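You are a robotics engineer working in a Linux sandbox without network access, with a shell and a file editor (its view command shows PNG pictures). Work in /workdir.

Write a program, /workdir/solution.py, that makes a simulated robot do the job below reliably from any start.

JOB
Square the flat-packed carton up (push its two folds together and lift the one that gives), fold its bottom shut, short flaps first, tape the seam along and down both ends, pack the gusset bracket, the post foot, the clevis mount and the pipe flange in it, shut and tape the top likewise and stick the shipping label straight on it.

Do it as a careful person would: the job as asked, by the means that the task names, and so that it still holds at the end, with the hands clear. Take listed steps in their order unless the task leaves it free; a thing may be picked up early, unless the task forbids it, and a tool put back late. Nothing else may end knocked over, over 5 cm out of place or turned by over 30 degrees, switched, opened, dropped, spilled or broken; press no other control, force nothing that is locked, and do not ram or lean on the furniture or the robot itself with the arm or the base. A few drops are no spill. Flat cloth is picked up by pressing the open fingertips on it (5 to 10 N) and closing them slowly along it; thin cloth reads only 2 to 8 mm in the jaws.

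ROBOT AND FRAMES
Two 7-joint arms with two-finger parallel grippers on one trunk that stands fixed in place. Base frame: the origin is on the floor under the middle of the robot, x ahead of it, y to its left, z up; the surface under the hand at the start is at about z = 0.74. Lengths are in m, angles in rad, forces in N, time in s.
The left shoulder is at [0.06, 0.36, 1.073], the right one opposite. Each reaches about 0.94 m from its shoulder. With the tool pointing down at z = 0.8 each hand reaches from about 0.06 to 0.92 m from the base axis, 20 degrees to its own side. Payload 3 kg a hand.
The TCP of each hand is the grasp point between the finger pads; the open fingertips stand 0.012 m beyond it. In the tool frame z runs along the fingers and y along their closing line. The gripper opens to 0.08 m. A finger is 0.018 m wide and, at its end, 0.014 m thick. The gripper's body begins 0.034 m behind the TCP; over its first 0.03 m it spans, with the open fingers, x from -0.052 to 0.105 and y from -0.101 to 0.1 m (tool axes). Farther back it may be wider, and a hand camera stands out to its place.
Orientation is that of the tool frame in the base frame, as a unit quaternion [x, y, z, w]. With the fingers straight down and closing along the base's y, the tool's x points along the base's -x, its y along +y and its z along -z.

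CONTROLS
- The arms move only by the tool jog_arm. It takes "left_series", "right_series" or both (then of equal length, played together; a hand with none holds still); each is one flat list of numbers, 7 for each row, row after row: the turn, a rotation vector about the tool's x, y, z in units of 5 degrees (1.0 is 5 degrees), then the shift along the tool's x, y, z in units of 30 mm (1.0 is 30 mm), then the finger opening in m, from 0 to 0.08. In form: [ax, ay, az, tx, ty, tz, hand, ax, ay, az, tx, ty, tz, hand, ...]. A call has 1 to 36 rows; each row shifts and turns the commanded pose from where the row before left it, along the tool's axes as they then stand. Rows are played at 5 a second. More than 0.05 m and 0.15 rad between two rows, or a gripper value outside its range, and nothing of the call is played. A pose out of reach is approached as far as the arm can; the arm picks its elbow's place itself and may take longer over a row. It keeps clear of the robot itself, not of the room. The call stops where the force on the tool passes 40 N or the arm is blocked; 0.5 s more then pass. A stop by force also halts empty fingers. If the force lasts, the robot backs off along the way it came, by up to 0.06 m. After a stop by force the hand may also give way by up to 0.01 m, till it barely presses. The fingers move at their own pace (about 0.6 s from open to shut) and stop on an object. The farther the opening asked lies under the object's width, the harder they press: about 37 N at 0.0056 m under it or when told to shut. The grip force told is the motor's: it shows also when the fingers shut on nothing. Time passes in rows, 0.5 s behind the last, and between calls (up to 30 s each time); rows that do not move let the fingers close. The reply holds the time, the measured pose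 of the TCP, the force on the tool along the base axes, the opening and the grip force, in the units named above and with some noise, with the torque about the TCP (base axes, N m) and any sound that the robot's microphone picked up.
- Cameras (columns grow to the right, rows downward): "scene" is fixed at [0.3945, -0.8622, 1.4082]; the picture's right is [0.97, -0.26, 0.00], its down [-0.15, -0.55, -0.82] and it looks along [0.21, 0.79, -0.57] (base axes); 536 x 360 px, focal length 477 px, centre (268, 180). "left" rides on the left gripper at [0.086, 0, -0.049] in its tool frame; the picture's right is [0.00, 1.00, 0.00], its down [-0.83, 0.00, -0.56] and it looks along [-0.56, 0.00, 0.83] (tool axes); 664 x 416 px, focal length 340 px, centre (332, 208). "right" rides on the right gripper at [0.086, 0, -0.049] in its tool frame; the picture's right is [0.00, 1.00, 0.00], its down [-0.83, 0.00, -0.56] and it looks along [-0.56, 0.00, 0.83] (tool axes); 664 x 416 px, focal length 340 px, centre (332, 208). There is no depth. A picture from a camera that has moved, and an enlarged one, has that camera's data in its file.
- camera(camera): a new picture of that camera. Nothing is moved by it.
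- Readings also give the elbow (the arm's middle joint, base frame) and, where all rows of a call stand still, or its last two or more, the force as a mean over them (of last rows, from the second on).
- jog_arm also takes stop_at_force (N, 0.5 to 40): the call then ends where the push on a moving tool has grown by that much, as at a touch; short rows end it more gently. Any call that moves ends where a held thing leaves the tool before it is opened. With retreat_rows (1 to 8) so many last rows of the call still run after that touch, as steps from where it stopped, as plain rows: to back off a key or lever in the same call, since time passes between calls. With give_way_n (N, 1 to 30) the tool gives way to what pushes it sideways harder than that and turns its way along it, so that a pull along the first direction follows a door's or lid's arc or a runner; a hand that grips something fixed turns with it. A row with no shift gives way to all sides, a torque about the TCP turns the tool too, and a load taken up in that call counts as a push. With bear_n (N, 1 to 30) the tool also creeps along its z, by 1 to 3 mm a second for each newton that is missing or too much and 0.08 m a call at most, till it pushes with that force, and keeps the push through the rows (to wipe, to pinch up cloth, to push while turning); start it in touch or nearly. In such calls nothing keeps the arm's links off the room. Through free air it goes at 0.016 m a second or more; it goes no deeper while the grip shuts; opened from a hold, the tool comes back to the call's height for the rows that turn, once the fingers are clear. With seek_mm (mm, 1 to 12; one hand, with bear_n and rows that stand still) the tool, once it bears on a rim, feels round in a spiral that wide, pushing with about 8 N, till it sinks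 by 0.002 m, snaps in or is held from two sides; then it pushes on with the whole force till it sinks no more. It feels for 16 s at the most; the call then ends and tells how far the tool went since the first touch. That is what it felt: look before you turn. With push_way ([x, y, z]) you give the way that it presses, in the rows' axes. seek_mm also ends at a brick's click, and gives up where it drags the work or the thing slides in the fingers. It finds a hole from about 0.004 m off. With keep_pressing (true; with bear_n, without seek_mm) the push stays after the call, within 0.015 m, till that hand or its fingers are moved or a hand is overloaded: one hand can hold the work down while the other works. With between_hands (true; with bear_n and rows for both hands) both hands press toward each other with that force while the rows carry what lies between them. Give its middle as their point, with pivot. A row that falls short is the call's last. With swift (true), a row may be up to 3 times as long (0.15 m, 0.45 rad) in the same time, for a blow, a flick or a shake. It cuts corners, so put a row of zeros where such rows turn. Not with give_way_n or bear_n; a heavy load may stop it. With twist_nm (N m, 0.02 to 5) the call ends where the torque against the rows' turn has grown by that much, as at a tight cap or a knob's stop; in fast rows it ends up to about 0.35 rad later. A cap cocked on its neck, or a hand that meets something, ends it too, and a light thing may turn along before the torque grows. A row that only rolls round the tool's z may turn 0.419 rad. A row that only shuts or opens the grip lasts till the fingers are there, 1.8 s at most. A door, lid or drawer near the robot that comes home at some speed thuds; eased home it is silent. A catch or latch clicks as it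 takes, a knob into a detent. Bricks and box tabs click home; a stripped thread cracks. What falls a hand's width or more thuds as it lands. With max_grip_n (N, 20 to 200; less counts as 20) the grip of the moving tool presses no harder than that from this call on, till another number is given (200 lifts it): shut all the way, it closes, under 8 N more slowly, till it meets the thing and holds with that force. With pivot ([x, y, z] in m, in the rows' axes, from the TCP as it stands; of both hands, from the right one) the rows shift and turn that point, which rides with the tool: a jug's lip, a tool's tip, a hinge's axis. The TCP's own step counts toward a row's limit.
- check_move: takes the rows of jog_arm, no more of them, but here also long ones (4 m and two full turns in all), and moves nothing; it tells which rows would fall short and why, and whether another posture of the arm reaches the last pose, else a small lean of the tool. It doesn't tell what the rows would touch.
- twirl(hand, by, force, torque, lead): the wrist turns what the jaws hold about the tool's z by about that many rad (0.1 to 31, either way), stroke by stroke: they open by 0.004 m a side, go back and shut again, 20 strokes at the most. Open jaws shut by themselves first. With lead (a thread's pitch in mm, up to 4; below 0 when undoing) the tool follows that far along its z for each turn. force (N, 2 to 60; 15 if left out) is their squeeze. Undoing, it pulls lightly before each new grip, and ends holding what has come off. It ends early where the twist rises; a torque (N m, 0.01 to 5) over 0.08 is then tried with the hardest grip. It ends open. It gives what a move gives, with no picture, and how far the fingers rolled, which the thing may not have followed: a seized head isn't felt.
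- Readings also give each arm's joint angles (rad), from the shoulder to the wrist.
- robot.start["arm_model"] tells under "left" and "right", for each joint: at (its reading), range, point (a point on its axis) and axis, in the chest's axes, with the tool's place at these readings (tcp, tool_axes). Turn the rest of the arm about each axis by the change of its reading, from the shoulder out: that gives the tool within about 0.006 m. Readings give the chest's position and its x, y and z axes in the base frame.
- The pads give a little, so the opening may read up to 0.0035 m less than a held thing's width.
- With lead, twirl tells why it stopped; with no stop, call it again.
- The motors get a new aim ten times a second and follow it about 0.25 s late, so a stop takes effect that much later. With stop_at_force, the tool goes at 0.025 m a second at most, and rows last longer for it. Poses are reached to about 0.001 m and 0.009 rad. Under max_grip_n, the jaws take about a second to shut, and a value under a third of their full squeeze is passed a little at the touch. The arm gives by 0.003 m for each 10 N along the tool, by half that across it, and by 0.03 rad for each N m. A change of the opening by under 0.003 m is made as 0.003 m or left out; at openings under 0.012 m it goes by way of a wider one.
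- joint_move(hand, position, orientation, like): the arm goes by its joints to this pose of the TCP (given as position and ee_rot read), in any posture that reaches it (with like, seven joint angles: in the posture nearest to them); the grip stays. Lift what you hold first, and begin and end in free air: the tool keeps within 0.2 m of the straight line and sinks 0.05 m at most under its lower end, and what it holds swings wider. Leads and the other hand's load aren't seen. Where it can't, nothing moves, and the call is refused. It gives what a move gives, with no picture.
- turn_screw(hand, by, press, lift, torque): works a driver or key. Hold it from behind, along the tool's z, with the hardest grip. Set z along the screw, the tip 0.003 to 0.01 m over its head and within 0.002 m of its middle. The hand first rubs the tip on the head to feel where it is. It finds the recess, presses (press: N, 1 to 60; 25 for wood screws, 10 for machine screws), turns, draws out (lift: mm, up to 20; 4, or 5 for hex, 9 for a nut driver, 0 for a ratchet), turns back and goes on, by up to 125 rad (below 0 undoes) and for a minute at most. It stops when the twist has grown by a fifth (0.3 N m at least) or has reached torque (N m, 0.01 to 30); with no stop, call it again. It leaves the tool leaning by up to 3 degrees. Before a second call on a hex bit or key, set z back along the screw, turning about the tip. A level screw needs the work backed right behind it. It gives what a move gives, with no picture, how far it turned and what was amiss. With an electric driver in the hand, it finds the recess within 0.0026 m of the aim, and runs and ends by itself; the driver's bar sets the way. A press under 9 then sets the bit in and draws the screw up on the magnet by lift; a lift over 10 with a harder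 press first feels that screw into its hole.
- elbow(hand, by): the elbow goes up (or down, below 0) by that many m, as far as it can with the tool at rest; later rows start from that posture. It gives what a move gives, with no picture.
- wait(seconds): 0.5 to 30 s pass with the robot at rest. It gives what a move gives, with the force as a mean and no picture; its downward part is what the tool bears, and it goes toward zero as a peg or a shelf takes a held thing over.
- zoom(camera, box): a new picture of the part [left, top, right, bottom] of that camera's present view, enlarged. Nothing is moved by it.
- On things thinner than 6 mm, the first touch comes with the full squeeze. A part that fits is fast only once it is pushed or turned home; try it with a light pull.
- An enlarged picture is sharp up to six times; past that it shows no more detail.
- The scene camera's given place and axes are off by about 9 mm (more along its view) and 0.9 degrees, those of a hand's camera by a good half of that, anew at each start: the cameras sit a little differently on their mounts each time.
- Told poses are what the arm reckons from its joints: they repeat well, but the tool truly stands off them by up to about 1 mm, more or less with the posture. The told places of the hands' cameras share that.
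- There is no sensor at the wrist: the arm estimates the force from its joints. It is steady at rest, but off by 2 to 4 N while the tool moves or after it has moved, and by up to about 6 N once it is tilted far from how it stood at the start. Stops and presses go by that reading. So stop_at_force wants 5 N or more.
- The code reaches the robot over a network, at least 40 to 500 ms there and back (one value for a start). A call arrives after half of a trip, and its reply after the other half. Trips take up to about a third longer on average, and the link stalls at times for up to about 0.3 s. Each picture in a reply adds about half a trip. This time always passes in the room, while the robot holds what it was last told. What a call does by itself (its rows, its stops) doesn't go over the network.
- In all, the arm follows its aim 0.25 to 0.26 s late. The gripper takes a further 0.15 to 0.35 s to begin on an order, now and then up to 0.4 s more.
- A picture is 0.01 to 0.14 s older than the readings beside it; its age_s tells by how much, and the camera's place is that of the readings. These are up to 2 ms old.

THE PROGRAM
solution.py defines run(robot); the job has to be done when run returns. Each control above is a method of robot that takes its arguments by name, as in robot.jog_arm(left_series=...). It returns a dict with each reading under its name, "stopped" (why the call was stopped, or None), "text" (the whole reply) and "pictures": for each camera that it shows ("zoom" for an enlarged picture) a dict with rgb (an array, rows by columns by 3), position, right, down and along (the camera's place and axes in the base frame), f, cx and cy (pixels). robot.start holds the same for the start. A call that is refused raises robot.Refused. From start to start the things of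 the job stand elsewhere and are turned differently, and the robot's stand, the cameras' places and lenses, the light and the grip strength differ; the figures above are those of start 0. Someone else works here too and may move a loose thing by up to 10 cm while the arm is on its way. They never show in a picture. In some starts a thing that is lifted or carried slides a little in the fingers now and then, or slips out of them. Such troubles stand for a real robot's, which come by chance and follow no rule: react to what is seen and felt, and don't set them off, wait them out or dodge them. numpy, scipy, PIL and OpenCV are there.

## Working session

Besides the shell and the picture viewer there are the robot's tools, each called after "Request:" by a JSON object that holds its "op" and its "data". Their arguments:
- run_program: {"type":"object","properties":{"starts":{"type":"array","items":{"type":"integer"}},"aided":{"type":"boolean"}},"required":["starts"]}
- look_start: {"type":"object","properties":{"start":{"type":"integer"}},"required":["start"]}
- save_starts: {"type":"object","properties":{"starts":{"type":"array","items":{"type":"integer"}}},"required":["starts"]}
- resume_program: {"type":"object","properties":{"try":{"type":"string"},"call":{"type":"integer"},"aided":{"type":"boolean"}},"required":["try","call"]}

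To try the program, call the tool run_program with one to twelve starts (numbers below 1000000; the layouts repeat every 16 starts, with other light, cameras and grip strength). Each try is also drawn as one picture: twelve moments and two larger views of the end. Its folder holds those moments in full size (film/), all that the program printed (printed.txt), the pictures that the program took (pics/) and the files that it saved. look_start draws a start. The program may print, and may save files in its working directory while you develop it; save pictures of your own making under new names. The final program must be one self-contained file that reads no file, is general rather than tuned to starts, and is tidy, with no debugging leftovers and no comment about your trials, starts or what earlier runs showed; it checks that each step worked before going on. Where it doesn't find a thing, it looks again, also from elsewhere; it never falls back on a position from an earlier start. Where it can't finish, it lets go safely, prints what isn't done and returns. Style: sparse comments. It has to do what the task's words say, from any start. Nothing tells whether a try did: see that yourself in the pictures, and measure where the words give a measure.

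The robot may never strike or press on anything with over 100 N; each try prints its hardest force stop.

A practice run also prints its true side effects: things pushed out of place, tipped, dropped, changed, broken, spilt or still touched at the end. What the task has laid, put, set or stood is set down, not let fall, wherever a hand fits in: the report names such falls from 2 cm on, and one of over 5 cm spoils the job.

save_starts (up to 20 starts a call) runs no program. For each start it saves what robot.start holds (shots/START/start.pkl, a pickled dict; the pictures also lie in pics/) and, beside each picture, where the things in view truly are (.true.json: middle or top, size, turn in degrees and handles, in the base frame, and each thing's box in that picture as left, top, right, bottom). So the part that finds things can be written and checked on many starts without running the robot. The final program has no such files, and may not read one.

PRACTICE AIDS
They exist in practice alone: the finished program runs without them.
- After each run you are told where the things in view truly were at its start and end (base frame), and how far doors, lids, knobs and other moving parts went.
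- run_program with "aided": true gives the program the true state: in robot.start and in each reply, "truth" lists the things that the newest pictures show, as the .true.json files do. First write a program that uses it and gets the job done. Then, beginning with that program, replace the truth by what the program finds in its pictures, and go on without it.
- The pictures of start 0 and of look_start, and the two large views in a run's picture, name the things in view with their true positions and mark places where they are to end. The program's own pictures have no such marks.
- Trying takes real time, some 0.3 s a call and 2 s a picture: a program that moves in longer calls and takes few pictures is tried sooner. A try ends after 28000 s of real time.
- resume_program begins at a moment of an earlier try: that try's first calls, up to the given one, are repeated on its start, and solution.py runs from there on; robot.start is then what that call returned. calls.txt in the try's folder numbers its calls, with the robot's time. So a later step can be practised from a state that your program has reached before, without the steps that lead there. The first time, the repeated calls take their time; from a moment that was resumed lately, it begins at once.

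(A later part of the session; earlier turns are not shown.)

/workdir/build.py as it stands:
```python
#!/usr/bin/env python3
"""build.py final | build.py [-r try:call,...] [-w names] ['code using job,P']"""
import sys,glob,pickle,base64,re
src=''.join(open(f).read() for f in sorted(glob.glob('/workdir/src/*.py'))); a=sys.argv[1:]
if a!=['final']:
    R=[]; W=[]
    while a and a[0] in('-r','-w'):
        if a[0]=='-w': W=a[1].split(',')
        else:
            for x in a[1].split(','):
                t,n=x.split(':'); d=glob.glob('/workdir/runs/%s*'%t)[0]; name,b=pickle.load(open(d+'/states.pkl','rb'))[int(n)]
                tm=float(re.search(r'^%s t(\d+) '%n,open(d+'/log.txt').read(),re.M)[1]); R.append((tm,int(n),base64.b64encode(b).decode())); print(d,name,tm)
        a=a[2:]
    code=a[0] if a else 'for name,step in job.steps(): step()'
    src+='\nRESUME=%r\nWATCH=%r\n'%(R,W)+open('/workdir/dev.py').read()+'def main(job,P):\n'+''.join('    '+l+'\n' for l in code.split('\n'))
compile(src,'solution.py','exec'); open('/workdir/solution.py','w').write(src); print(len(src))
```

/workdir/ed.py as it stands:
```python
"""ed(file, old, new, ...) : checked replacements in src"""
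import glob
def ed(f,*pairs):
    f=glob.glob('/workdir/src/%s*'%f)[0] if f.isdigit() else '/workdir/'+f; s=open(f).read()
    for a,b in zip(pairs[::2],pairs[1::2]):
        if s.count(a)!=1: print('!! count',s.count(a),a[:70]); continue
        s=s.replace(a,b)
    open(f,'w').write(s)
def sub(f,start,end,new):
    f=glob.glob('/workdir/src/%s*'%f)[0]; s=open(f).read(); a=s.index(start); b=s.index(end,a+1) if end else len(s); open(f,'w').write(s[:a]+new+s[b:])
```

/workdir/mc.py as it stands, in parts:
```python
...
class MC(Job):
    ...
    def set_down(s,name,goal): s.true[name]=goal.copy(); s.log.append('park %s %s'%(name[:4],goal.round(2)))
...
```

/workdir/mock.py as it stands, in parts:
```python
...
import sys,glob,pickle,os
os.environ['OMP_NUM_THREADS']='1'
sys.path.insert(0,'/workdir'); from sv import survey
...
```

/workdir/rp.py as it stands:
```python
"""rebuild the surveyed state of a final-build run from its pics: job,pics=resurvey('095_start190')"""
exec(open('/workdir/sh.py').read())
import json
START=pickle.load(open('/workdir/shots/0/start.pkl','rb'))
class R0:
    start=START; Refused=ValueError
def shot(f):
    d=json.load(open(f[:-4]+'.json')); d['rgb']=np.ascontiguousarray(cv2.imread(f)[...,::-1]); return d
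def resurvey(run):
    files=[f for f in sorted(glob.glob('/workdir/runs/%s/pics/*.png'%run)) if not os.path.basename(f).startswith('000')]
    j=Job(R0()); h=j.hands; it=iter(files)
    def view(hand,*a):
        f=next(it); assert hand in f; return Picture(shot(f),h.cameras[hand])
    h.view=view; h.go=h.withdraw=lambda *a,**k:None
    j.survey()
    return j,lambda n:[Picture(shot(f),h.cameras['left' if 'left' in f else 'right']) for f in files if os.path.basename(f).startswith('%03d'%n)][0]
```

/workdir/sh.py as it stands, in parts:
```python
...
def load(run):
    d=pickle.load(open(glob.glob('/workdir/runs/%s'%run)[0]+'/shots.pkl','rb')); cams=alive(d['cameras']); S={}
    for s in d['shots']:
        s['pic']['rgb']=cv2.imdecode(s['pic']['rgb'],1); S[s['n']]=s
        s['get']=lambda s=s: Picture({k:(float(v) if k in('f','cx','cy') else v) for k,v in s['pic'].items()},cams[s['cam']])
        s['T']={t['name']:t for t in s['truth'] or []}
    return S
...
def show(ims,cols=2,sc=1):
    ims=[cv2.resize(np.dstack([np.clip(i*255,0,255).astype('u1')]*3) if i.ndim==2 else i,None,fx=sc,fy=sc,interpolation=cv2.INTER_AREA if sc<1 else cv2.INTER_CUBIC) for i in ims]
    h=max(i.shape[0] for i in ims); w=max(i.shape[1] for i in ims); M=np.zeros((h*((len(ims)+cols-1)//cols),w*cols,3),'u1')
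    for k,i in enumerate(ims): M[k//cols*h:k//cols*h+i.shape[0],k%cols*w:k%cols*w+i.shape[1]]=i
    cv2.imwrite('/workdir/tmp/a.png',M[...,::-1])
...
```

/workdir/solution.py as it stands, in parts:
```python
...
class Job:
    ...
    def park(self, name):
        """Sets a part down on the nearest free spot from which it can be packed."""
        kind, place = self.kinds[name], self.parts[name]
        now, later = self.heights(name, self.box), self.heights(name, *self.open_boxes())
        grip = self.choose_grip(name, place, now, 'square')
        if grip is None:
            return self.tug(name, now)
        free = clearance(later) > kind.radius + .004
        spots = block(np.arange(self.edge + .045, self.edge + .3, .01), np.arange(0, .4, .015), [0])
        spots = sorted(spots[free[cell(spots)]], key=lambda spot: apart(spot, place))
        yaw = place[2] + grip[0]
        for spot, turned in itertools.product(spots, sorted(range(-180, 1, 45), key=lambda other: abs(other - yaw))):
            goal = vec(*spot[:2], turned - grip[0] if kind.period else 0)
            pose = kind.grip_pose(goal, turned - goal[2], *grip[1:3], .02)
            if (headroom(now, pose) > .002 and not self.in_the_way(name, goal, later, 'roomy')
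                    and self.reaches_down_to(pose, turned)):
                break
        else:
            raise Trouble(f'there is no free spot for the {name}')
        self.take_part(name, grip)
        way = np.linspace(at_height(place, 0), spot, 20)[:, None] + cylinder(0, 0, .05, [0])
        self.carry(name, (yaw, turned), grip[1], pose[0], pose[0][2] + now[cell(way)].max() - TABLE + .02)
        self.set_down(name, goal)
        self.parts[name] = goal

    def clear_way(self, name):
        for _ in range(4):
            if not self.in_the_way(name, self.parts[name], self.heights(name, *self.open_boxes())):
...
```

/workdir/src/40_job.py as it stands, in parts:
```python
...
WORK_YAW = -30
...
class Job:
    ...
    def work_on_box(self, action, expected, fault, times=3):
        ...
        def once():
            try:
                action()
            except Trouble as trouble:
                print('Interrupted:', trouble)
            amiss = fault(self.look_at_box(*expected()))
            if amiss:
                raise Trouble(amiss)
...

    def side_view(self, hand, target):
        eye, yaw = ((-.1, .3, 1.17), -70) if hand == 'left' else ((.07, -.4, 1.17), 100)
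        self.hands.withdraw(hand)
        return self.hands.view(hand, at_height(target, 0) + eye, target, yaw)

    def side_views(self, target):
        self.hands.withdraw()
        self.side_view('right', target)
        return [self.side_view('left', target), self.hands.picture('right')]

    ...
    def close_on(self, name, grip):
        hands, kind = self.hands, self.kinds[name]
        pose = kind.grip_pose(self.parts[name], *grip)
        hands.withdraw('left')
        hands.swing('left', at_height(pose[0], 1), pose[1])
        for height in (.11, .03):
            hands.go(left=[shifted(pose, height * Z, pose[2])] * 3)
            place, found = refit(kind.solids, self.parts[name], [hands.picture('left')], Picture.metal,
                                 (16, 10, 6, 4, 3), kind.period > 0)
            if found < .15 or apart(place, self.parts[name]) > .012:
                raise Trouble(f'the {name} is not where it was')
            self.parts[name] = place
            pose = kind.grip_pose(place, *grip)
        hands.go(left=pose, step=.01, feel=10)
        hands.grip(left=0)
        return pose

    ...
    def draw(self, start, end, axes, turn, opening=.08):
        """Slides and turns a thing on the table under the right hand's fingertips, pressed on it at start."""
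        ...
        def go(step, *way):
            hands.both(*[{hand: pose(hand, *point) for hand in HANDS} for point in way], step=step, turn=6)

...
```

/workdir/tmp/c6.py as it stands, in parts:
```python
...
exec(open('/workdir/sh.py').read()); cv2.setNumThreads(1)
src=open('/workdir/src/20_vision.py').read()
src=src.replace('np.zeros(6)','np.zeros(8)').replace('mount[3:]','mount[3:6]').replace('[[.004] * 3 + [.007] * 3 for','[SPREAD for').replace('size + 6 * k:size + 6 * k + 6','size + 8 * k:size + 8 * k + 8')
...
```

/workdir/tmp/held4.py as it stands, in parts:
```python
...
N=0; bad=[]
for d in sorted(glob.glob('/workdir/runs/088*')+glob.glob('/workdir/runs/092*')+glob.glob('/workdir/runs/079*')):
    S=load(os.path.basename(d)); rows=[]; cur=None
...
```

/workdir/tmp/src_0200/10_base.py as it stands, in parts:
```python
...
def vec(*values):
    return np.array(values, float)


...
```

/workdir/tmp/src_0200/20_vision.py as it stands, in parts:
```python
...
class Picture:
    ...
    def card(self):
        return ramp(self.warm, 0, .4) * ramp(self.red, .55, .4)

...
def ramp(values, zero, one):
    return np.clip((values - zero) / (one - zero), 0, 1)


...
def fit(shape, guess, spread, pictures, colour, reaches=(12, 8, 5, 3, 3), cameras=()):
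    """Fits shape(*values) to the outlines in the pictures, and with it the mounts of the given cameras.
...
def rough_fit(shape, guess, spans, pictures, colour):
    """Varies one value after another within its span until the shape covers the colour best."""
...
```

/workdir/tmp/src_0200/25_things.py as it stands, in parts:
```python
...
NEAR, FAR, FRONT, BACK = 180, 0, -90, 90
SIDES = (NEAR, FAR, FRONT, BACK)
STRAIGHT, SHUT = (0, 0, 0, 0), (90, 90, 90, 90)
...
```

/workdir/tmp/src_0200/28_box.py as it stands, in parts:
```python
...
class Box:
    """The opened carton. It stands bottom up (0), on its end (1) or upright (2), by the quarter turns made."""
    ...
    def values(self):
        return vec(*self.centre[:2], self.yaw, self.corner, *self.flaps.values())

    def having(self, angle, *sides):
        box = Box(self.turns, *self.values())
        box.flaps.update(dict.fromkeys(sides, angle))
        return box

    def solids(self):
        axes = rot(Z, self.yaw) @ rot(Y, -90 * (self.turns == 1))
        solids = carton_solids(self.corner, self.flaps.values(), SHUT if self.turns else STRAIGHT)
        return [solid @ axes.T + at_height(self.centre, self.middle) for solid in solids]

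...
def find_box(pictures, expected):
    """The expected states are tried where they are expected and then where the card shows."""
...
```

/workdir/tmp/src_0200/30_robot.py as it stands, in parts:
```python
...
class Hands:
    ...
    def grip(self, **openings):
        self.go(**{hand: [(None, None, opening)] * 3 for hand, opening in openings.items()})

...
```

```bash
cd /workdir && sed -n '/def on_flap/,/^def /p' src/28_box.py | head -40; sed -n '/    def spread(/,/def shut_short_flaps/p' src/40_job.py; cat > tmp/r4.py <<'E'
exec(open('/workdir/rp.py').read())
j,P=resurvey('095_start189'); ims=[]
for a,b in((328,329),(344,345),(359,360),(374,375),(389,390)):
    pics=[P(a),P(b)]; B=Box(2,*j.packing_place[:2],WORK_YAW,90,*STRAIGHT); box=find_box(pics,[B,B.having(-67,FRONT,BACK),B.having(-67,*SIDES)]); print(a,np.round(box.values(),3))
    ims+=[p.rgb[60:370,130:540] for p in pics]
show(ims[0::2]+ims[1::2],5,.8)
E
python3 tmp/r4.py
```

```text
    def on_flap(self, side, angle, out, gap=0., lean=20, opening=.06, along=0., face=1):
        """Both fingertips against a flap at this angle, `out` from its hinge, on its outer face (1) or inner (-1)."""
        turn = rot(Z, self.yaw + side + 180)
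        half, lower = (LONG / 2, BOARD) if side in (NEAR, FAR) else (SHORT / 2, 0)
        point = vec(-half - BOARD / 2, along, self.rim - lower) + rot(Y, angle) @ vec(-face * (.012 + gap), 0, out)
        return by_tip(self.centre + turn @ point, turn @ rot(Y, -lean) @ down(), PAD, opening)


def clamp(point, yaw, roll, gap):
    def spread(self, sides, far):
        """Bends two opposite flaps outward so far that they stay out of the hands' way."""
        hands, box = self.hands, self.box

        def pose(side, angle, out, gap, lean):
            lean = {FAR: .6 * lean, BACK: min(lean, 13)}.get(side, lean)
            return box.on_flap(side, max(0, box.flaps[side]) if angle is None else angle, out, gap, lean, face=-1)

        def poses(angle, out, gap=0., lean=15):
            return {hand: pose(side, angle, out, gap, lean) for hand, side in zip(HANDS, sides)}

        hands.above(**poses(None, .15, .01, 18))
        hands.both(poses(None, .11, .006, 18), poses(None, .058, .006, 18), step=.03)
        hands.both(*[poses(-angle, .055, lean=15 + max(0, angle - 90) / 4) for angle in np.linspace(0, far, 14)], step=.012)
        hands.both(*[poses(-angle, .055) for angle in (100, 80, 50, 30)], poses(-10, .15, lean=20), step=.02)

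    def fold_short_flaps(self):
        hands, box = self.hands, self.box
        ways = {}
        for hand, side, lean in (('left', NEAR, 24), ('right', FAR, 9)):
            def pose(angle, out, more=0.):
                return box.on_flap(side, angle, under_flap(angle, lean, out) + more, lean=lean)
            first = min(box.flaps[side], 20) - np.interp(box.flaps[side], (-69, 0), (7, 14))
            ways[hand] = ([pose(first, .065, .025), pose(first, .065, .003)],
                          [pose(angle, .06 - max(angle, 0) * .00012) for angle in np.linspace(first, 120, 18)],
                          [pose(angle, .047) for angle in (90, 65, 40)] + [pose(10, .15)])
        hands.above(**{hand: way[0][0] for hand, way in ways.items()})
        for k, step in enumerate((.03, .012, .02)):
            hands.go(step=step, **{hand: way[k] for hand, way in ways.items()})

    def fold_long_flaps(self):
        """The left hand holds the short flaps under the front one, then folds the back one and stays on the seam."""
        hands, box = self.hands, self.box

        def front(angle, out=.06, more=0.):
            return box.on_flap(FRONT, angle, under_flap(angle, 32, out) + more, lean=32, along=-.06, opening=.04)

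        def back(angle, out=.06, more=0., gap=0.):
            lean = np.interp(angle, (0, 80), (22, 0))
            axes = rot(Z, box.yaw) @ rot(X, -lean) @ rot(Y, -20) @ down()
            point, upright, _ = box.on_flap(BACK, angle, under_flap(angle, lean, out) + more, gap, along=-.075)
            return by_tip(point + upright @ PAD, axes, PAD + .032 * Y, .05)

        def behind(pose, side):
            first = min(box.flaps[side], 10) - 7
            return [pose(first + 16, more=.05), pose(first, more=.02), pose(first, more=.003)]

        def arc(pose, side, end):
            angles = np.linspace(min(box.flaps[side], 10) - 5, end, 15)
            return [pose(angle, .066 - max(0, angle + 20) * .00022) for angle in angles]

        def over(along, across, above):
            return by_tip(box.at(along, across, above), down(box.yaw - 90), PAD, .08)

        hands.above(right=front(-25, .2), left=over(0, .048, .15))
        hands.go(step=.03, left=over(0, .048, .07 if box.flaps[BACK] < 0 else .1), right=behind(front, FRONT))
        if box.flaps[BACK] < 0:
            hands.go(step=.008, left=over(0, .048, .0055))
        hands.go(step=.012, right=arc(front, FRONT, 60))
        hands.go(step=.02, left=[over(0, .055, .09), over(-.02, .14, .13)], right=[front(60, .049), front(75, .045)])
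        hands.go(step=.004, right=front(85, .043))
        hands.go(step=.03, left=[back(-30, .17)] + behind(back, BACK))
        hands.go(step=.012, left=arc(back, BACK, 75))
        hands.go(step=.004, left=[back(85, .045), back(90, .045, gap=-.005)])
        hands.go(step=.02, right=[front(60), front(0, .15)])

    def spread_until(self, sides, far):
        self.work_on_box(lambda: self.spread(sides, far), lambda: [self.box.having(-far / 2, *sides), self.box],
                         lambda _: max(self.box.flaps[side] for side in sides) > 20 - far / 2 and 'a flap is not spread')

    def shut_short_flaps(self):
328 [  0.566  -0.178 -26.965  93.923   1.13   -0.771   0.049   0.55 ]
344 [  0.567  -0.173 -27.072  93.602   1.035  -0.593 -67.852 -72.81 ]
359 [  0.567  -0.173 -27.23   93.711   0.878  -0.518  -4.586 -74.62 ]
374 [  0.567  -0.173 -27.489  93.8     0.993  -0.537  -2.959 -76.061]
389 [  0.568  -0.174 -30.165  93.227 -68.494 -71.191  -4.817 -75.574]
```

View /workdir/tmp/a.png

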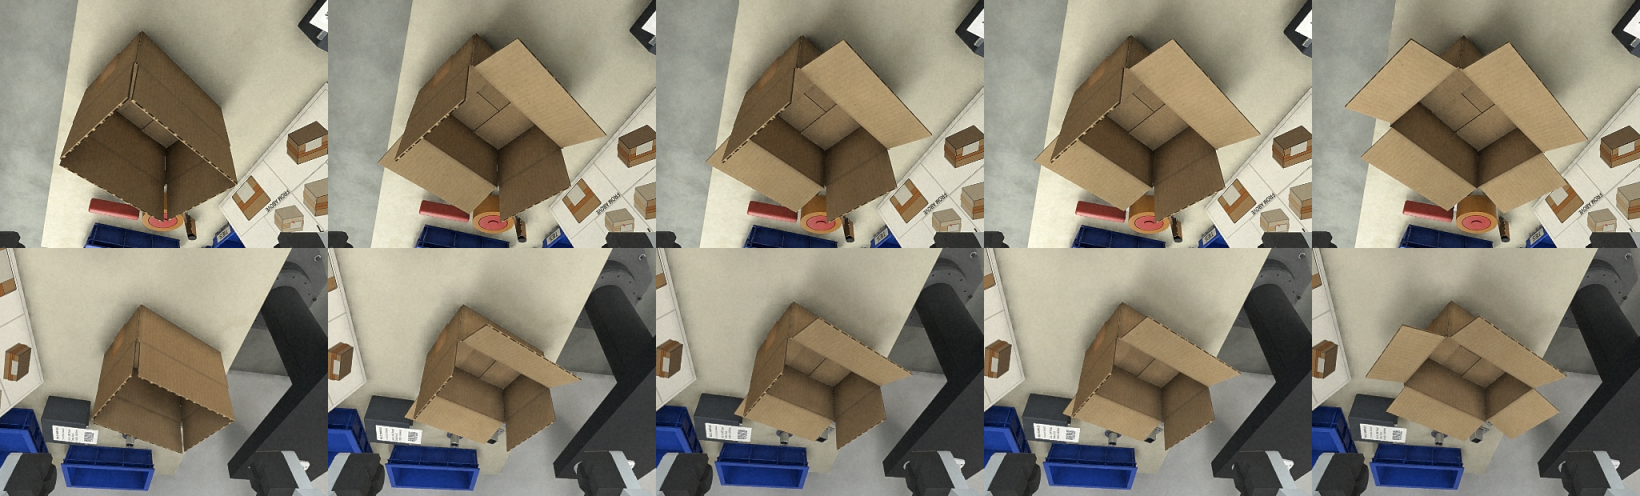

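```bash
cd /workdir && sed -n '1,/^def tape_shows/p' src/28_box.py | grep -v "^$" | sed -n '1,200p' | grep -v "^#" | awk '/def on_flap/{skip=1} /^def clamp/{skip=1} /^def (find|tape|box|flap)/{skip=0} !skip'; sed -n '/    def project/,$p' src/20_vision.py
```

```text
PAD = vec(0, 0, .003)
FINGERTIP = vec(0, 0, .012)
class Box:
    """The opened carton. It stands bottom up (0), on its end (1) or upright (2), by the quarter turns made."""
    def __init__(self, turns, x, y, yaw, corner=90., *flaps):
        self.turns, self.centre, self.yaw, self.corner = turns, vec(x, y, 0), yaw, corner
        self.flaps = dict(zip(SIDES, np.clip(flaps or STRAIGHT, -85, 95)))
        self.middle = TABLE + (FLAP + HALF_WALL, LONG / 2 + BOARD, HALF_WALL + BOARD / 2)[turns]
        self.rim = self.middle + HALF_WALL + .0008
    def values(self):
        return vec(*self.centre[:2], self.yaw, self.corner, *self.flaps.values())
    def having(self, angle, *sides):
        box = Box(self.turns, *self.values())
        box.flaps.update(dict.fromkeys(sides, angle))
        return box
    def solids(self):
        axes = rot(Z, self.yaw) @ rot(Y, -90 * (self.turns == 1))
        solids = carton_solids(self.corner, self.flaps.values(), SHUT if self.turns else STRAIGHT)
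        return [solid @ axes.T + at_height(self.centre, self.middle) for solid in solids]
    def at(self, along, across, above=0.):
        return self.centre + rot(Z, self.yaw) @ vec(along, across, self.rim + above)
def find_lying(pictures, expected):
    def fitted(start):
        guess = rough_fit(lying_carton, start, (.08, .08, 25, 35), pictures, Picture.card)
        return fit(lying_carton, guess, (.02, .02, 5, 10), pictures, Picture.card)
    results = [fitted(expected)]
    if results[0][1] < .6:
        shift = card_middle(pictures, TABLE + .01) - flat_middle(expected)[:2]
        results.append(fitted(expected + (*shift, 0, 0)))
    return best_of(results, .6)
def find_box(pictures, expected):
    """The expected states are tried where they are expected and then where the card shows."""
    def fitted(turns, start):
        def shape(*values):
            return Box(turns, *values).solids()
        guess = rough_fit(shape, start, (.06, .06, 20, 30 * (turns == 0), 70, 70, 70, 70), pictures, Picture.card)
        values, found = fit(shape, guess, (.02, .02, 5, 10, 10, 10, 10, 10), pictures, Picture.card)
        return Box(turns, *values), found
    results = []
    for box in expected:
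        results.append(fitted(box.turns, box.values()))
        if results[-1][1] > .85:
            break
    if best_of(results, .6) is None:
        results = [fitted(box.turns, vec(*card_middle(pictures, box.middle), box.yaw + turn, *box.values()[3:]))
                   for box in expected[:2] for turn in (0, -45, 45)]
    return best_of(results, .6)
def tape_shows(picture, box, spots):
    def project(self, points):
        position, axes = self.pose()
        local = (points - position) @ axes
        return self.centre + self.focal * local[..., :2] / np.maximum(local[..., 2:], .01)

    def shows(self, pixels, margin=3):
        height, width = self.light.shape
        u, v = pixels[..., 0], pixels[..., 1]
        aside, below = np.moveaxis((pixels - self.centre) / self.focal, -1, 0)
        fingers = (below > .27) & (abs(aside) > .3) & (abs(aside) < .9)
        return (u > margin) & (u < width - margin) & (v > margin) & (v < height - margin) & ~fingers

    def sample(self, image, pixels):
        grid = np.atleast_2d(np.moveaxis(pixels, -1, 0)[0]).shape
        where = np.ascontiguousarray(pixels.reshape(*grid, 2), 'f4')
        values = cv2.remap(image, where, None, cv2.INTER_LINEAR, borderMode=cv2.BORDER_REPLICATE)
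        return values.reshape(pixels.shape[:-1])

    def card(self):
        return ramp(self.warm, 0, .4) * ramp(self.red, .55, .4)

    def plain(self):
        return ramp(self.warm, .35, .05)

    def metal(self):
        return np.maximum(ramp(self.warm, 0, -.12) * ramp(self.warm, -.7, -.5), self.glare())

    def glare(self):
        return ramp(self.rgb.min(axis=2).astype('f4'), 240, 252)

    def scarlet(self):
        return ramp(self.red - .55 * self.warm, .05, .3) * ramp(self.red, .2, .5)

    def blue(self):
        return ramp(self.warm, -.6, -.9)

    def bare(self):
        return ramp(abs(self.warm), .13, .04)

    def paper(self):
        usual = np.median(self.light[abs(self.warm) <= max(.04, abs(self.warm).min())])
        white = np.maximum(ramp(self.warm, 0, -.07) * ramp(np.exp(self.light - usual), .5, 1.3), self.glare())
        return cv2.morphologyEx(white.astype('f4'), cv2.MORPH_CLOSE, np.ones((5, 5)))


def ramp(values, zero, one):
    return np.clip((values - zero) / (one - zero), 0, 1)


def outline(picture, solids, spacing=4):
    """Points on the joint silhouette of convex solids: vertex pairs, shares between them, outward normals."""
    pixels = picture.project(np.vstack(solids))
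    starts = np.cumsum([0] + [len(solid) for solid in solids])
    hulls = [a + cv2.convexHull(pixels[a:b].astype('f4'), returnPoints=False)[:, 0] for a, b in zip(starts, starts[1:])]
    first, second = np.concatenate(hulls), np.concatenate([np.roll(hull, -1) for hull in hulls])
    sides = pixels[second] - pixels[first]
    lengths = np.linalg.norm(sides, axis=1) + 1e-9
    normals = np.column_stack([sides[:, 1], -sides[:, 0]]) / lengths[:, None]
    counts = np.diff(np.round(np.r_[0, np.cumsum(np.minimum(lengths, 900))] / spacing)).astype(int)
    side = np.repeat(np.arange(len(first)), counts)
    share = np.concatenate([(np.arange(n) + .5) / max(n, 1) for n in counts])
    points = pixels[first[side]] + sides[side] * share[:, None]
    beyond = (points + .02 * normals[side]) @ normals.T - np.sum(pixels[first] * normals, axis=1)
    cover = np.maximum.reduceat(beyond, np.cumsum([0] + [len(hull) for hull in hulls[:-1]]), axis=1)
    keep = (cover > 0).all(axis=1) & picture.shows(points)
    return first[side[keep]], second[side[keep]], share[keep, None], normals[side[keep]]


def find_edges(picture, image, points, normals, reach):
    """Along each normal, how far off the image steps down, and by how much."""
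    steps = np.arange(-reach - 3, reach + 3.1, .5)
    profile = picture.sample(image, points[:, None] + normals[:, None] * steps[:, None])
    kernel = np.float32([[1, 1, 1, 1, .8, .5, 0, -.5, -.8, -1, -1, -1, -1]]) / 5.3
    drop = cv2.filter2D(profile, -1, kernel)
    best = 6 + (drop * np.exp(-.3 * (steps / reach) ** 2))[:, 6:-6].argmax(axis=1)
    before, peak, after = (drop[np.arange(len(best)), best + k] for k in (-1, 0, 1))
    fine = np.clip((after - before) / np.maximum(4 * peak - 2 * before - 2 * after, 1e-6), -.5, .5)
    return steps[best] + .5 * fine, peak


def fit(shape, guess, spread, pictures, colour, reaches=(12, 8, 5, 3, 3), cameras=()):
    """Fits shape(*values) to the outlines in the pictures, and with it the mounts of the given cameras.

    Gives the values and the share of the outline that was found where they put it."""
    size = len(guess)
    prior = np.concatenate([guess] + [np.zeros(8) for _ in cameras])
    spread = np.concatenate([spread] + [Camera.SPREAD for _ in cameras])
    values = np.concatenate([guess] + [camera.mount for camera in cameras]).astype(float)
    images = [colour(picture) for picture in pictures]
    free = np.flatnonzero(spread)

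    def positions(values, marks):
        for k, camera in enumerate(cameras):
            camera.mount = values[size + 8 * k:size + 8 * k + 8]
        corners = np.vstack(shape(*values[:size]))
        return [picture.project(corners[a] + (corners[b] - corners[a]) * share)
                for picture, (a, b, share, _) in zip(pictures, marks)]

    def across(values, marks):
        return np.concatenate([np.sum(p * mark[3], axis=1) for p, mark in zip(positions(values, marks), marks)])

    found = 0.
    for reach in reaches:
        marks = [outline(picture, shape(*values[:size])) for picture in pictures]
        edges = [find_edges(picture, image, points, mark[3], reach) for picture, image, points, mark
                 in zip(pictures, images, positions(values, marks), marks) if len(points)]
        if not edges:
            return values[:size], 0.
        miss, strength = np.hstack(edges)
        now = across(values, marks)
        slopes = np.column_stack([across(values + np.eye(len(values))[k] * spread[k] / 100, marks) - now
                                  for k in free]) * 100
        change = np.zeros(len(free))
        for scale in (reach / 2, reach / 3, reach / 4, reach / 4):
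            weight = ramp(strength, .15, .5) / (1 + ((miss - slopes @ change) / scale) ** 2) ** 2 / scale ** 2 / 4
            weighted = slopes.T * weight
            change = np.linalg.solve(weighted @ slopes + np.eye(len(free)),
                                     weighted @ miss - (values - prior)[free] / spread[free])
        values[free] += change * spread[free]
        found = np.mean((strength > .25) & (abs(miss - slopes @ change) < 1.5))
        positions(values, marks)
    corners = np.vstack(shape(*values[:size]))
    return values[:size], found * max(picture.shows(picture.project(corners)).mean() for picture in pictures)


def rough_fit(shape, guess, spans, pictures, colour):
    """Varies one value after another within its span until the shape covers the colour best."""
    images = [cv2.resize(colour(picture) - .5, None, fx=.5, fy=.5, interpolation=cv2.INTER_AREA) for picture in pictures]

    def cover(values):
        total, solids = 0., shape(*values)
        for picture, image in zip(pictures, images):
            mask = np.zeros(image.shape, 'u1')
            for solid in solids:
                cv2.fillConvexPoly(mask, cv2.convexHull((picture.project(solid) * 4).astype('i4')), 1, shift=3)
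            total += image[mask > 0].sum()
        return total - 25 * np.sum(abs(values - guess)[free] / np.array(spans)[free])

    values, free = np.array(guess, float), np.flatnonzero(spans)
    for scale in (1, .6, .3, .15):
        for k in free:
            values = max((values + np.eye(len(values))[k] * spans[k] * scale * n for n in np.linspace(-1, 1, 9)), key=cover)
    return values


CELL = .003
MAP = np.stack(np.meshgrid(np.arange(.2, 1.1, CELL), np.arange(-.9, .6, CELL), indexing='ij'), -1)


def cell(points):
    index = np.round((points[..., :2] - MAP[0, 0]) / CELL).astype(int)
    return np.clip(index[..., 0], 0, MAP.shape[0] - 1), np.clip(index[..., 1], 0, MAP.shape[1] - 1)


def from_above(pictures, colour, z):
    """The pictures' colour laid on the level z; NaN where a picture doesn't show it."""
    layers = []
    for picture in pictures:
        pixels = picture.project(np.dstack([MAP, np.full(MAP.shape[:2], z)]))
        layers.append(np.ma.masked_where(~picture.shows(pixels), picture.sample(colour(picture), pixels)))
    return np.ma.array(layers)


def stencil(solids, origin, shape):
    mask = np.zeros(shape, 'u1')
    for solid in solids:
        corners = np.round((solid[:, 1::-1] - origin[::-1]) / CELL * 8).astype('i4')
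        cv2.fillConvexPoly(mask, cv2.convexHull(corners), 1, shift=3)
    return mask


def search(pictures, colour, solids, z, yaws, count):
    """The likeliest places (x, y, yaw) of a flat outline on the level z."""
    view = from_above(pictures, colour, z).mean(axis=0).filled(0).astype('f4')
    radius = int(max(np.linalg.norm(solid[:, :2], axis=1).max() for solid in solids) / CELL)
    rim = 3 + radius // 20
    half, brush = radius + rim + 2, np.ones((2 * rim + 1,) * 2)
    scores = []
    for yaw in yaws:
        mask = stencil(placed(solids, 0, 0, yaw), -vec(half, half) * CELL, (2 * half + 1,) * 2)
        inner, outer = mask - cv2.erode(mask, brush), cv2.dilate(mask, brush) - mask
        scores.append(cv2.filter2D(view, -1, inner / inner.sum() - outer / outer.sum()))
    best, places = np.max(scores, axis=0), []
    for _ in range(count):
        spot = np.unravel_index(best.argmax(), best.shape)
        if best[spot] < .25:
            break
        places.append(vec(*MAP[spot], yaws[np.argmax([score[spot] for score in scores])]))
        best[np.linalg.norm(MAP - MAP[spot], axis=2) < .04] = 0
    return places
```

```bash
cd /workdir && cat > tmp/r5.py <<'E'
exec(open('/workdir/rp.py').read())
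j,P=resurvey('095_start189'); ims=[]
for a,b in((344,345),(359,360),(374,375),(389,390)):
    pics=[P(a),P(b)]; B=Box(2,.567,-.174,-27.5,93.7,*STRAIGHT)
    for e in (B,B.having(-67,FRONT,BACK),B.having(-67,*SIDES)):
        shape=lambda *v:Box(2,*v).solids()
        g=rough_fit(shape,e.values(),(.06,.06,20,0,70,70,70,70),pics,Picture.card); v,f=fit(shape,g,(.02,.02,5,10,10,10,10,10),pics,Picture.card)
        print(a,e.values()[4:],g.round(3),v.round(3),round(f,3))
        if a==359 and e.flaps[NEAR]==0: ims+=[draw(p,shape(*v))[60:370,130:540] for p in pics]
    if a==359: ims+=[p.card()[60:370,130:540] for p in pics]
show(ims[0::2]+ims[1::2],3,1.2)
E
python3 tmp/r5.py
```

```text
344 [0. 0. 0. 0.] [  0.567  -0.174 -27.5    93.7     0.      2.625  -5.25  -72.625] [  0.567  -0.173 -27.187  93.826   0.525  -0.6    -9.872 -72.561] 0.771
344 [  0.   0. -67. -67.] [  0.567  -0.174 -26.75   93.7     2.625   0.    -67.    -72.25 ] [  0.567  -0.173 -27.077  93.614   0.969  -0.609 -67.852 -72.807] 0.866
344 [-67. -67. -67. -67.] [  0.567  -0.174 -27.5    93.7     3.      3.    -67.    -72.25 ] [  0.567  -0.173 -27.079  93.613   0.973  -0.584 -67.852 -72.807] 0.866
359 [0. 0. 0. 0.] [  0.567  -0.174 -27.5    93.7     2.625   2.625   0.    -75.25 ] [  0.567  -0.173 -27.238  93.725   0.826  -0.518  -4.611 -74.609] 0.773
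359 [  0.   0. -67. -67.] [  0.567  -0.174 -27.5    93.7     2.625   2.625   0.375 -74.875] [  0.567  -0.173 -27.238  93.725   0.825  -0.517  -4.612 -74.609] 0.773
359 [-67. -67. -67. -67.] [  0.567  -0.174 -27.5    93.7     0.375   3.      0.375 -74.875] [  0.567  -0.173 -27.239  93.728   0.783  -0.514  -4.611 -74.61 ] 0.771
374 [0. 0. 0. 0.] [  0.567  -0.174 -26.75   93.7     0.      2.625   0.    -77.875] [  0.567  -0.173 -27.499  93.821   0.908  -0.55   -2.988 -76.044] 0.734
374 [  0.   0. -67. -67.] [  0.567  -0.174 -26.75   93.7     0.      2.625   0.375 -76.625] [  0.567  -0.173 -27.497  93.817   0.913  -0.55   -2.984 -76.042] 0.734
374 [-67. -67. -67. -67.] [  0.567  -0.176 -26.5    93.7     0.375   3.      3.    -79.25 ] [  0.567  -0.173 -27.49   93.81    0.929  -0.535  -2.959 -76.055] 0.737
389 [0. 0. 0. 0.] [  0.567  -0.176 -30.5    93.7   -67.375   0.      0.    -77.875] [  0.568  -0.174 -30.057  93.169 -68.727  -1.418  -4.841 -75.459] 0.657
389 [  0.   0. -67. -67.] [  0.567  -0.176 -30.5    93.7   -67.375   0.      0.375 -77.5  ] [  0.568  -0.174 -30.057  93.168 -68.725  -1.415  -4.842 -75.456] 0.657
389 [-67. -67. -67. -67.] [  0.567  -0.176 -30.25   93.7   -69.625 -72.25   -2.25  -76.625] [  0.568  -0.174 -30.17   93.238 -68.494 -71.192  -4.837 -75.569] 0.772
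```

View /workdir/tmp/a.png

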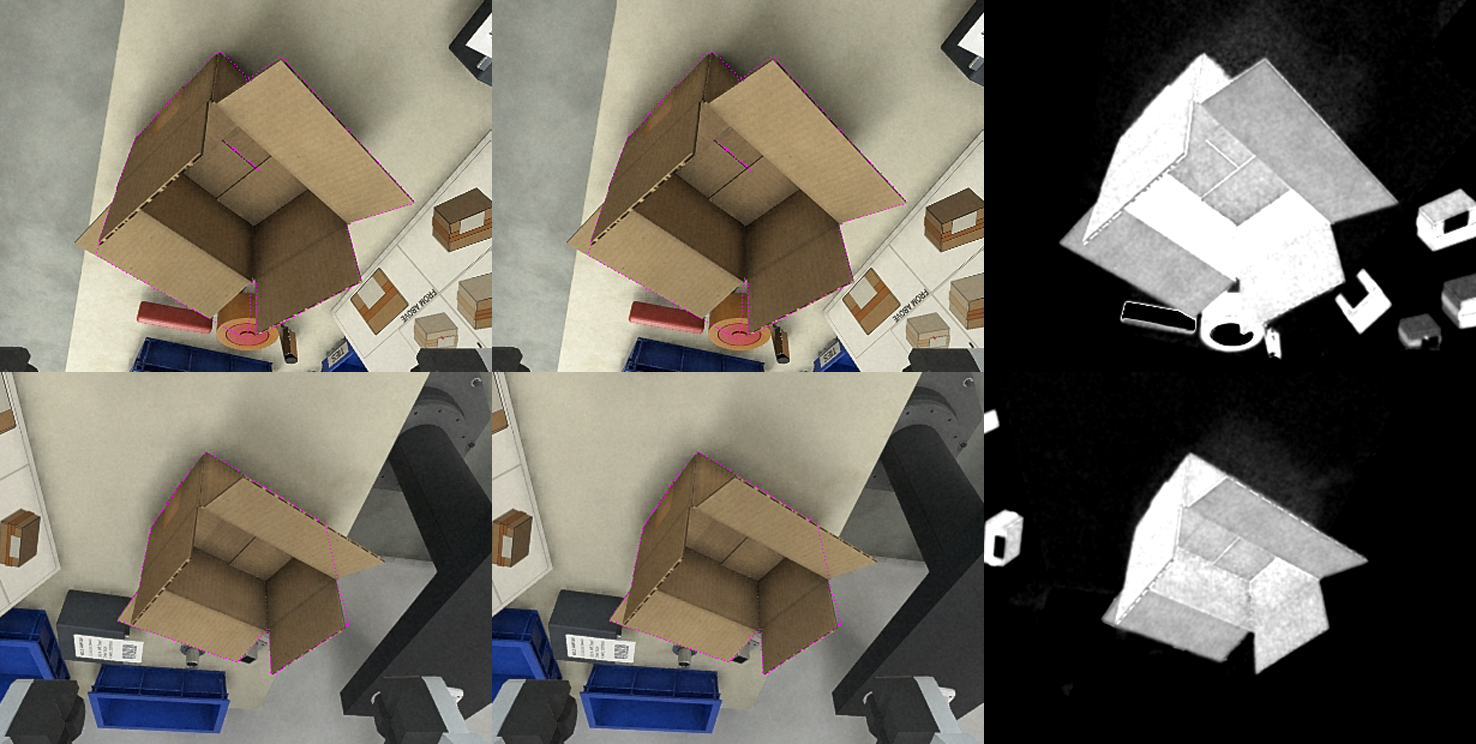

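```bash
cd /workdir && cat > tmp/reg.py <<'E'
import os; os.environ['OMP_NUM_THREADS']='1'
import sys; MODE=sys.argv[1]
exec(open('/workdir/sh.py').read()); cv2.setNumThreads(1)
import time
old_find=find_box; old_rough=rough_fit
src=open('/workdir/src/20_vision.py').read(); src=src[src.index('def rough_fit'):src.index('CELL =')]
exec(src.replace('def rough_fit','def new_rough').replace('colour(picture) - .5','ramp(colour(picture), .25, .65) - .5'))
def one(run):
    global rough_fit
    S=load(run); N=sorted(S); out=[]
    for k,n in enumerate(N[:-2]):
        s,t=S[n],S[N[k+1]]
        if s['where'][:3]==['side_view','side_views','look_at_box'] and s['cam']=='left' and S[N[k+2]]['box']:
            after=Box(*S[N[k+2]]['box']); before=Box(*s['box']) if s['box'] else None
            pics=[s['get'](),t['get']()]
            # hard case: start from the state before the action, or from nominal angles
            start=before if before and before.turns==after.turns else Box(after.turns,*after.values()[:2]+.01,after.yaw+3,90,*after.values()[4:])
            res=[]
            for r in (old_rough,new_rough):
                rough_fit=r
                shape=lambda *v:Box(after.turns,*v).solids()
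                for st in (start,after):
                    g=r(shape,st.values(),(.06,.06,20,30*(after.turns==0),70,70,70,70),pics,Picture.card); v,f=fit(shape,g,(.02,.02,5,10,10,10,10,10),pics,Picture.card); res.append((v,f))
            out.append((run,n,after.values(),res))
    return out
from multiprocessing import Pool
runs=[os.path.basename(d) for d in sorted(glob.glob('/workdir/runs/092*')+glob.glob('/workdir/runs/088*'))][int(sys.argv[1])::int(sys.argv[2])]
R=sum(Pool(2).map(one,runs,1),[]); pickle.dump(R,open('/workdir/tmp/reg%s.pkl'%MODE,'wb'))
F=np.array([[f for v,f in r[3]] for r in R]); print(len(R),F.mean(0),(F<F.max(1,keepdims=True)-.04).sum(0))
for r,f in zip(R,F):
    if (f[2:]<f[:2]-.03).any() or f[3]<f.max()-.04: print(r[0],r[1],f.round(2),r[2][2:].round(),*[v[2:].round() for v,_ in r[3]])
E
time timeout 570 python3 tmp/reg.py 0 2
```

```text
171 [0.78086615 0.78281339 0.7825635  0.78322604] [6 5 4 4]
088_start160 314 [0.81 0.82 0.78 0.82] [-27.  94.   2.   1.   1.   1.] [-27.  94.   2.   1.   2.   1.] [-26.  94.   1.   1.   2.   0.] [-26.  95.   1.   0.   2.   0.] [-26.  94.   1.   1.   2.   1.]
088_start164 157 [0.87 0.87 0.79 0.87] [-34.  86.  -1.  -1. -53. -53.] [-34.  86.  -1.  -1. -53. -53.] [-34.  86.  -1.  -1. -53. -53.] [-34.  86.  -1.  -1. -12. -52.] [-34.  86.  -1.  -1. -53. -53.]
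092_start168 294 [0.83 0.83 0.9  0.83] [-28.  93. -65. -72. -10. -67.] [-28.  93. -65. -72. -10. -67.] [-28.  93. -65. -72. -10. -67.] [-28.  93. -66. -72. -69. -67.] [-28.  93. -65. -72. -10. -67.]
092_start168 381 [0.83 0.83 0.91 0.83] [-29.  93. -65. -72. -10. -68.] [-29.  93. -65. -72. -10. -68.] [-29.  93. -65. -72. -10. -68.] [-29.  93. -66. -72. -69. -68.] [-29.  93. -65. -72. -10. -68.]
092_start176 274 [0.73 0.69 0.72 0.69] [-30.  88.  90.  91.  90.  87.] [-30.  88.  90.  91.  90.  87.] [-30.  88.  90.  92.  95.  87.] [-30.  88.  90.  90.  86.  92.] [-30.  88.  90.  92.  95.  87.]
092_start180 266 [0.83 0.78 0.77 0.78] [-27.  94.   1.   1.   2.   0.] [-27.  94.   1.   1.   1.   0.] [-27.  94.   1.   1.   2.   0.] [-27.  94.   1.   1.   2.   0.] [-27.  94.   1.   1.   2.   0.]
real	2m31.013s
user	4m30.492s
sys	0m1.579s
```

```bash
cd /workdir && cat > tmp/reg.py <<'E'
import os; os.environ['OMP_NUM_THREADS']='1'
import sys
exec(open('/workdir/sh.py').read()); cv2.setNumThreads(1)
def one(run):
    S=load(run); N=sorted(S); out=[]
    for k,n in enumerate(N[:-2]):
        s,t=S[n],S[N[k+1]]
        if s['where'][:3]==['side_view','side_views','look_at_box'] and s['cam']=='left' and S[N[k+2]]['box'] and s['box']:
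            after=Box(*S[N[k+2]]['box']); before=Box(*s['box'])
            if before.turns!=after.turns: continue
            pics=[s['get'](),t['get']()]; shape=lambda *v:Box(after.turns,*v).solids()
            F=lambda g:fit(shape,g,(.02,.02,5,10,10,10,10,10),pics,Picture.card)
            a=after.values(); right=F(a)
            for k in range(4,8):
                for ang in {before.values()[k],-67,60 if k<6 else 90}:
                    if abs(ang-a[k])>25 and abs(before.values()[k]-a[k])>25:
                        g=a.copy(); g[k]=ang; v,f=F(g)
                        if abs(v[k]-a[k])>20: out.append((run,n,k,a.round()[4:],round(v[k]),round(right[1],2),round(f-right[1],3)))
    return out
from multiprocessing import Pool
runs=[os.path.basename(d) for d in sorted(glob.glob('/workdir/runs/092*')+glob.glob('/workdir/runs/088*'))]
R=sum(Pool(2).map(one,runs,1),[]); D=np.array([r[-1] for r in R]); print(len(R),np.percentile(D,[50,90,99]),[(D>t).sum() for t in (0,.02,.04,.06)])
for r in sorted(R,key=lambda r:-r[-1])[:25]: print(*r)
E
time timeout 570 python3 tmp/reg.py
```

```text
501 [-0.12  -0.069  0.054] [np.int64(6), np.int64(6), np.int64(6), np.int64(2)]
092_start168 294 6 [-65. -72. -10. -67.] -69 0.83 0.069
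092_start168 294 6 [-65. -72. -10. -67.] -69 0.83 0.069
092_start168 294 6 [-65. -72. -10. -67.] 90 0.83 0.059
092_start177 295 6 [-65. -72. -14. -67.] -68 0.8 0.058
092_start177 295 6 [-65. -72. -14. -67.] -67 0.8 0.058
092_start177 295 6 [-65. -72. -14. -67.] 90 0.8 0.054
088_start175 357 6 [  2.  -1. -69. -68.] 90 0.8 -0.015
088_start161 267 6 [  1.  -0. -69. -68.] 90 0.8 -0.023
088_start165 349 6 [  1.  -0. -68. -69.] 90 0.87 -0.032
088_start165 193 6 [ -1.  -0. -53. -54.] 91 0.87 -0.033
092_start181 211 6 [ -1.  -1. -54. -53.] 91 0.82 -0.035
088_start161 281 5 [-67. -72. -69. -68.] 60 0.8 -0.039
088_start173 191 6 [ -1.  -1. -54. -52.] 91 0.88 -0.039
092_start178 175 6 [ -2.  -2. -54. -54.] 91 0.92 -0.043
092_start179 387 4 [-66. -72. -67. -68.] 61 0.91 -0.045
088_start172 145 6 [ -1.   0. -54. -52.] 90 0.83 -0.046
092_start176 343 4 [-74. -67. -71. -75.] 60 0.86 -0.05
088_start172 299 6 [  1.   1. -69. -68.] 90 0.85 -0.051
088_start174 343 6 [  1.   0. -68. -69.] 90 0.85 -0.052
092_start181 403 6 [  2.  -0. -70. -68.] 90 0.86 -0.052
088_start161 130 6 [ -1.  -0. -53. -53.] 91 0.88 -0.053
088_start173 349 6 [ -0.  -0. -67. -69.] 91 0.86 -0.053
092_start177 396 6 [ 61.  61. -68. -68.] 92 0.88 -0.054
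092_start170 212 6 [ -0.  -1. -54. -54.] 90 0.89 -0.055
092_start169 178 6 [ -1.  -1. -54. -53.] 91 0.77 -0.056
real	0m37.900s
user	1m4.039s
sys	0m2.114s
```

```bash
cd /workdir && python3 - <<'E'
exec(open('ed.py').read())
ed('28','''        guess = rough_fit(shape, start, (.06, .06, 20, 30 * (turns == 0), 70, 70, 70, 70), pictures, Picture.card)
        values, found = fit(shape, guess, (.02, .02, 5, 10, 10, 10, 10, 10), pictures, Picture.card)
        return Box(turns, *values), found
''','''        rough = rough_fit(shape, start, (.06, .06, 20, 30 * (turns == 0), 70, 70, 70, 70), pictures, Picture.card)
        # Brown things behind the carton can lead a flap astray, so the expected angles get a trial of their own.
        guesses = [rough] + [vec(*rough[:4], *start[4:])] * int(abs(rough - start)[4:].max() > 20)
        values, found = max((fit(shape, guess, (.02, .02, 5, 10, 10, 10, 10, 10), pictures, Picture.card) for guess in guesses),
                            key=lambda result: result[1])
        return Box(turns, *values), found
''')
ed('40','''        hands.go(left=pose, step=.01, feel=10)
        hands.grip(left=0)
''','''        hands.go(left=pose, step=.003, feel=10)
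        hands.grip(left=0)
''')
E
cat > tmp/r4.py <<'E'
exec(open('/workdir/rp.py').read())
j,P=resurvey('095_start189'); box=Box(2,*j.packing_place[:2],WORK_YAW,90,*STRAIGHT)
for (a,b),sides in zip(((328,329),(344,345),(359,360),(374,375),(389,390)),((),(FRONT,BACK),(FRONT,BACK),(FRONT,BACK),(NEAR,FAR))):
    box=find_box([P(a),P(b)],[box.having(-67.5,*sides),box]); print(a,np.round(box.values(),3))
box=find_box([P(521),P(522)],[box]); print(np.round(box.values(),3))
for run,n in (('092_start168',294),('092_start177',295)):
    S=load(run); b=Box(*S[n]['box']); print(run,b.values().round(),find_box([S[n]['get'](),S[n+1]['get']()],[b.having(-67.5,NEAR,FAR),b]).values().round())
E
python3 tmp/r4.py; grep -n "feel=" src/40_job.py
```

```text
328 [  0.566  -0.178 -26.965  93.923   1.13   -0.771   0.049   0.55 ]
344 [  0.567  -0.173 -27.079  93.618   0.931  -0.616 -67.853 -72.793]
359 [  0.567  -0.173 -27.168  93.584   1.074  -0.523 -72.5   -74.755]
374 [  0.567  -0.173 -27.382  93.594   1.273  -0.485 -75.209 -76.282]
389 [  0.568  -0.174 -30.133  93.226 -68.69  -71.116 -74.814 -75.732]
[  0.567  -0.176 -30.073  93.166 -69.149 -71.418 -74.796 -76.03 ]
092_start168 [  1.  -0. -26.  94.   1.  -0. -69. -68.] [  1.  -0. -28.  93. -66. -72. -69. -67.]
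092_start177 [  1.  -0. -26.  94.   2.  -0. -68. -68.] [  1.  -0. -29.  93. -66. -72. -68. -68.]
191:        hands.go(left=pose, step=.003, feel=10)
213:        hands.go(left=shifted(pose, next(steps, 0) + .001 * Z, 0), step=.008, feel=10)
256:        hands.go(left=(hands.aim['left'][0] - .022 * Z,), step=.004, feel=6)
391:            hands.go(right=(goal - .015 * Z,), step=.006, feel=6)
573:        hands.go(right=lifting[0], step=.01, feel=10)
602:        hands.go(right=pose, step=.01, feel=10)
730:        hands.go(right=(point - .005 * Z,), step=.004, feel=6)
837:        hands.go(left=(box.at(*kind.slot, -.053),), step=.005, feel=6)
```

```bash
cd /workdir && python3 - <<'E'
exec(open('ed.py').read())
ed('40','''        self.set_down(name, goal)
        self.parts[name] = goal
        return True
''','''        self.parts[name] = goal
        self.set_down(name, goal)
        return True
''')
E
SKIP='take_label|fold_long|lay_label|close_on|set_down|unfold|stand_up' timeout 560 python3 mock.py 2>&1 | tail -16; ./build.py final; awk 'length>130' solution.py | wc -l
```

```text
0 t1001 quarter_turn1 l-feeder -7
1 t945 
2 t1017 
3 t1023 
4 t998 
5 t995 
6 t997 
7 t997 put_gun_back0 r-crate -63, put_gun_back2 r-crate -63
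8 t998 
9 t994 take_gun0 r-crate -10, raise_gun0 r-crate -56, put_gun_back0 r-crate -65, take_gun2 r-crate -10, raise_gun2 r-crate -56, put_gun_back2 r-crate -65
10 t995 
11 t992 take_gun0 r-crate 1, put_gun_back0 r-crate -1, take_gun2 r-crate 1, run_tape2 r-poster 14, run_tape2 r-j4 7, put_gun_back2 r-crate -1
12 t966 draw r-j1 5
13 t995 run_tape2 r-poster 7
14 t1020 run_tape0 r-poster 3, run_tape2 r-poster -9, run_tape2 r-j4 6
15 t999 
96589
0
```

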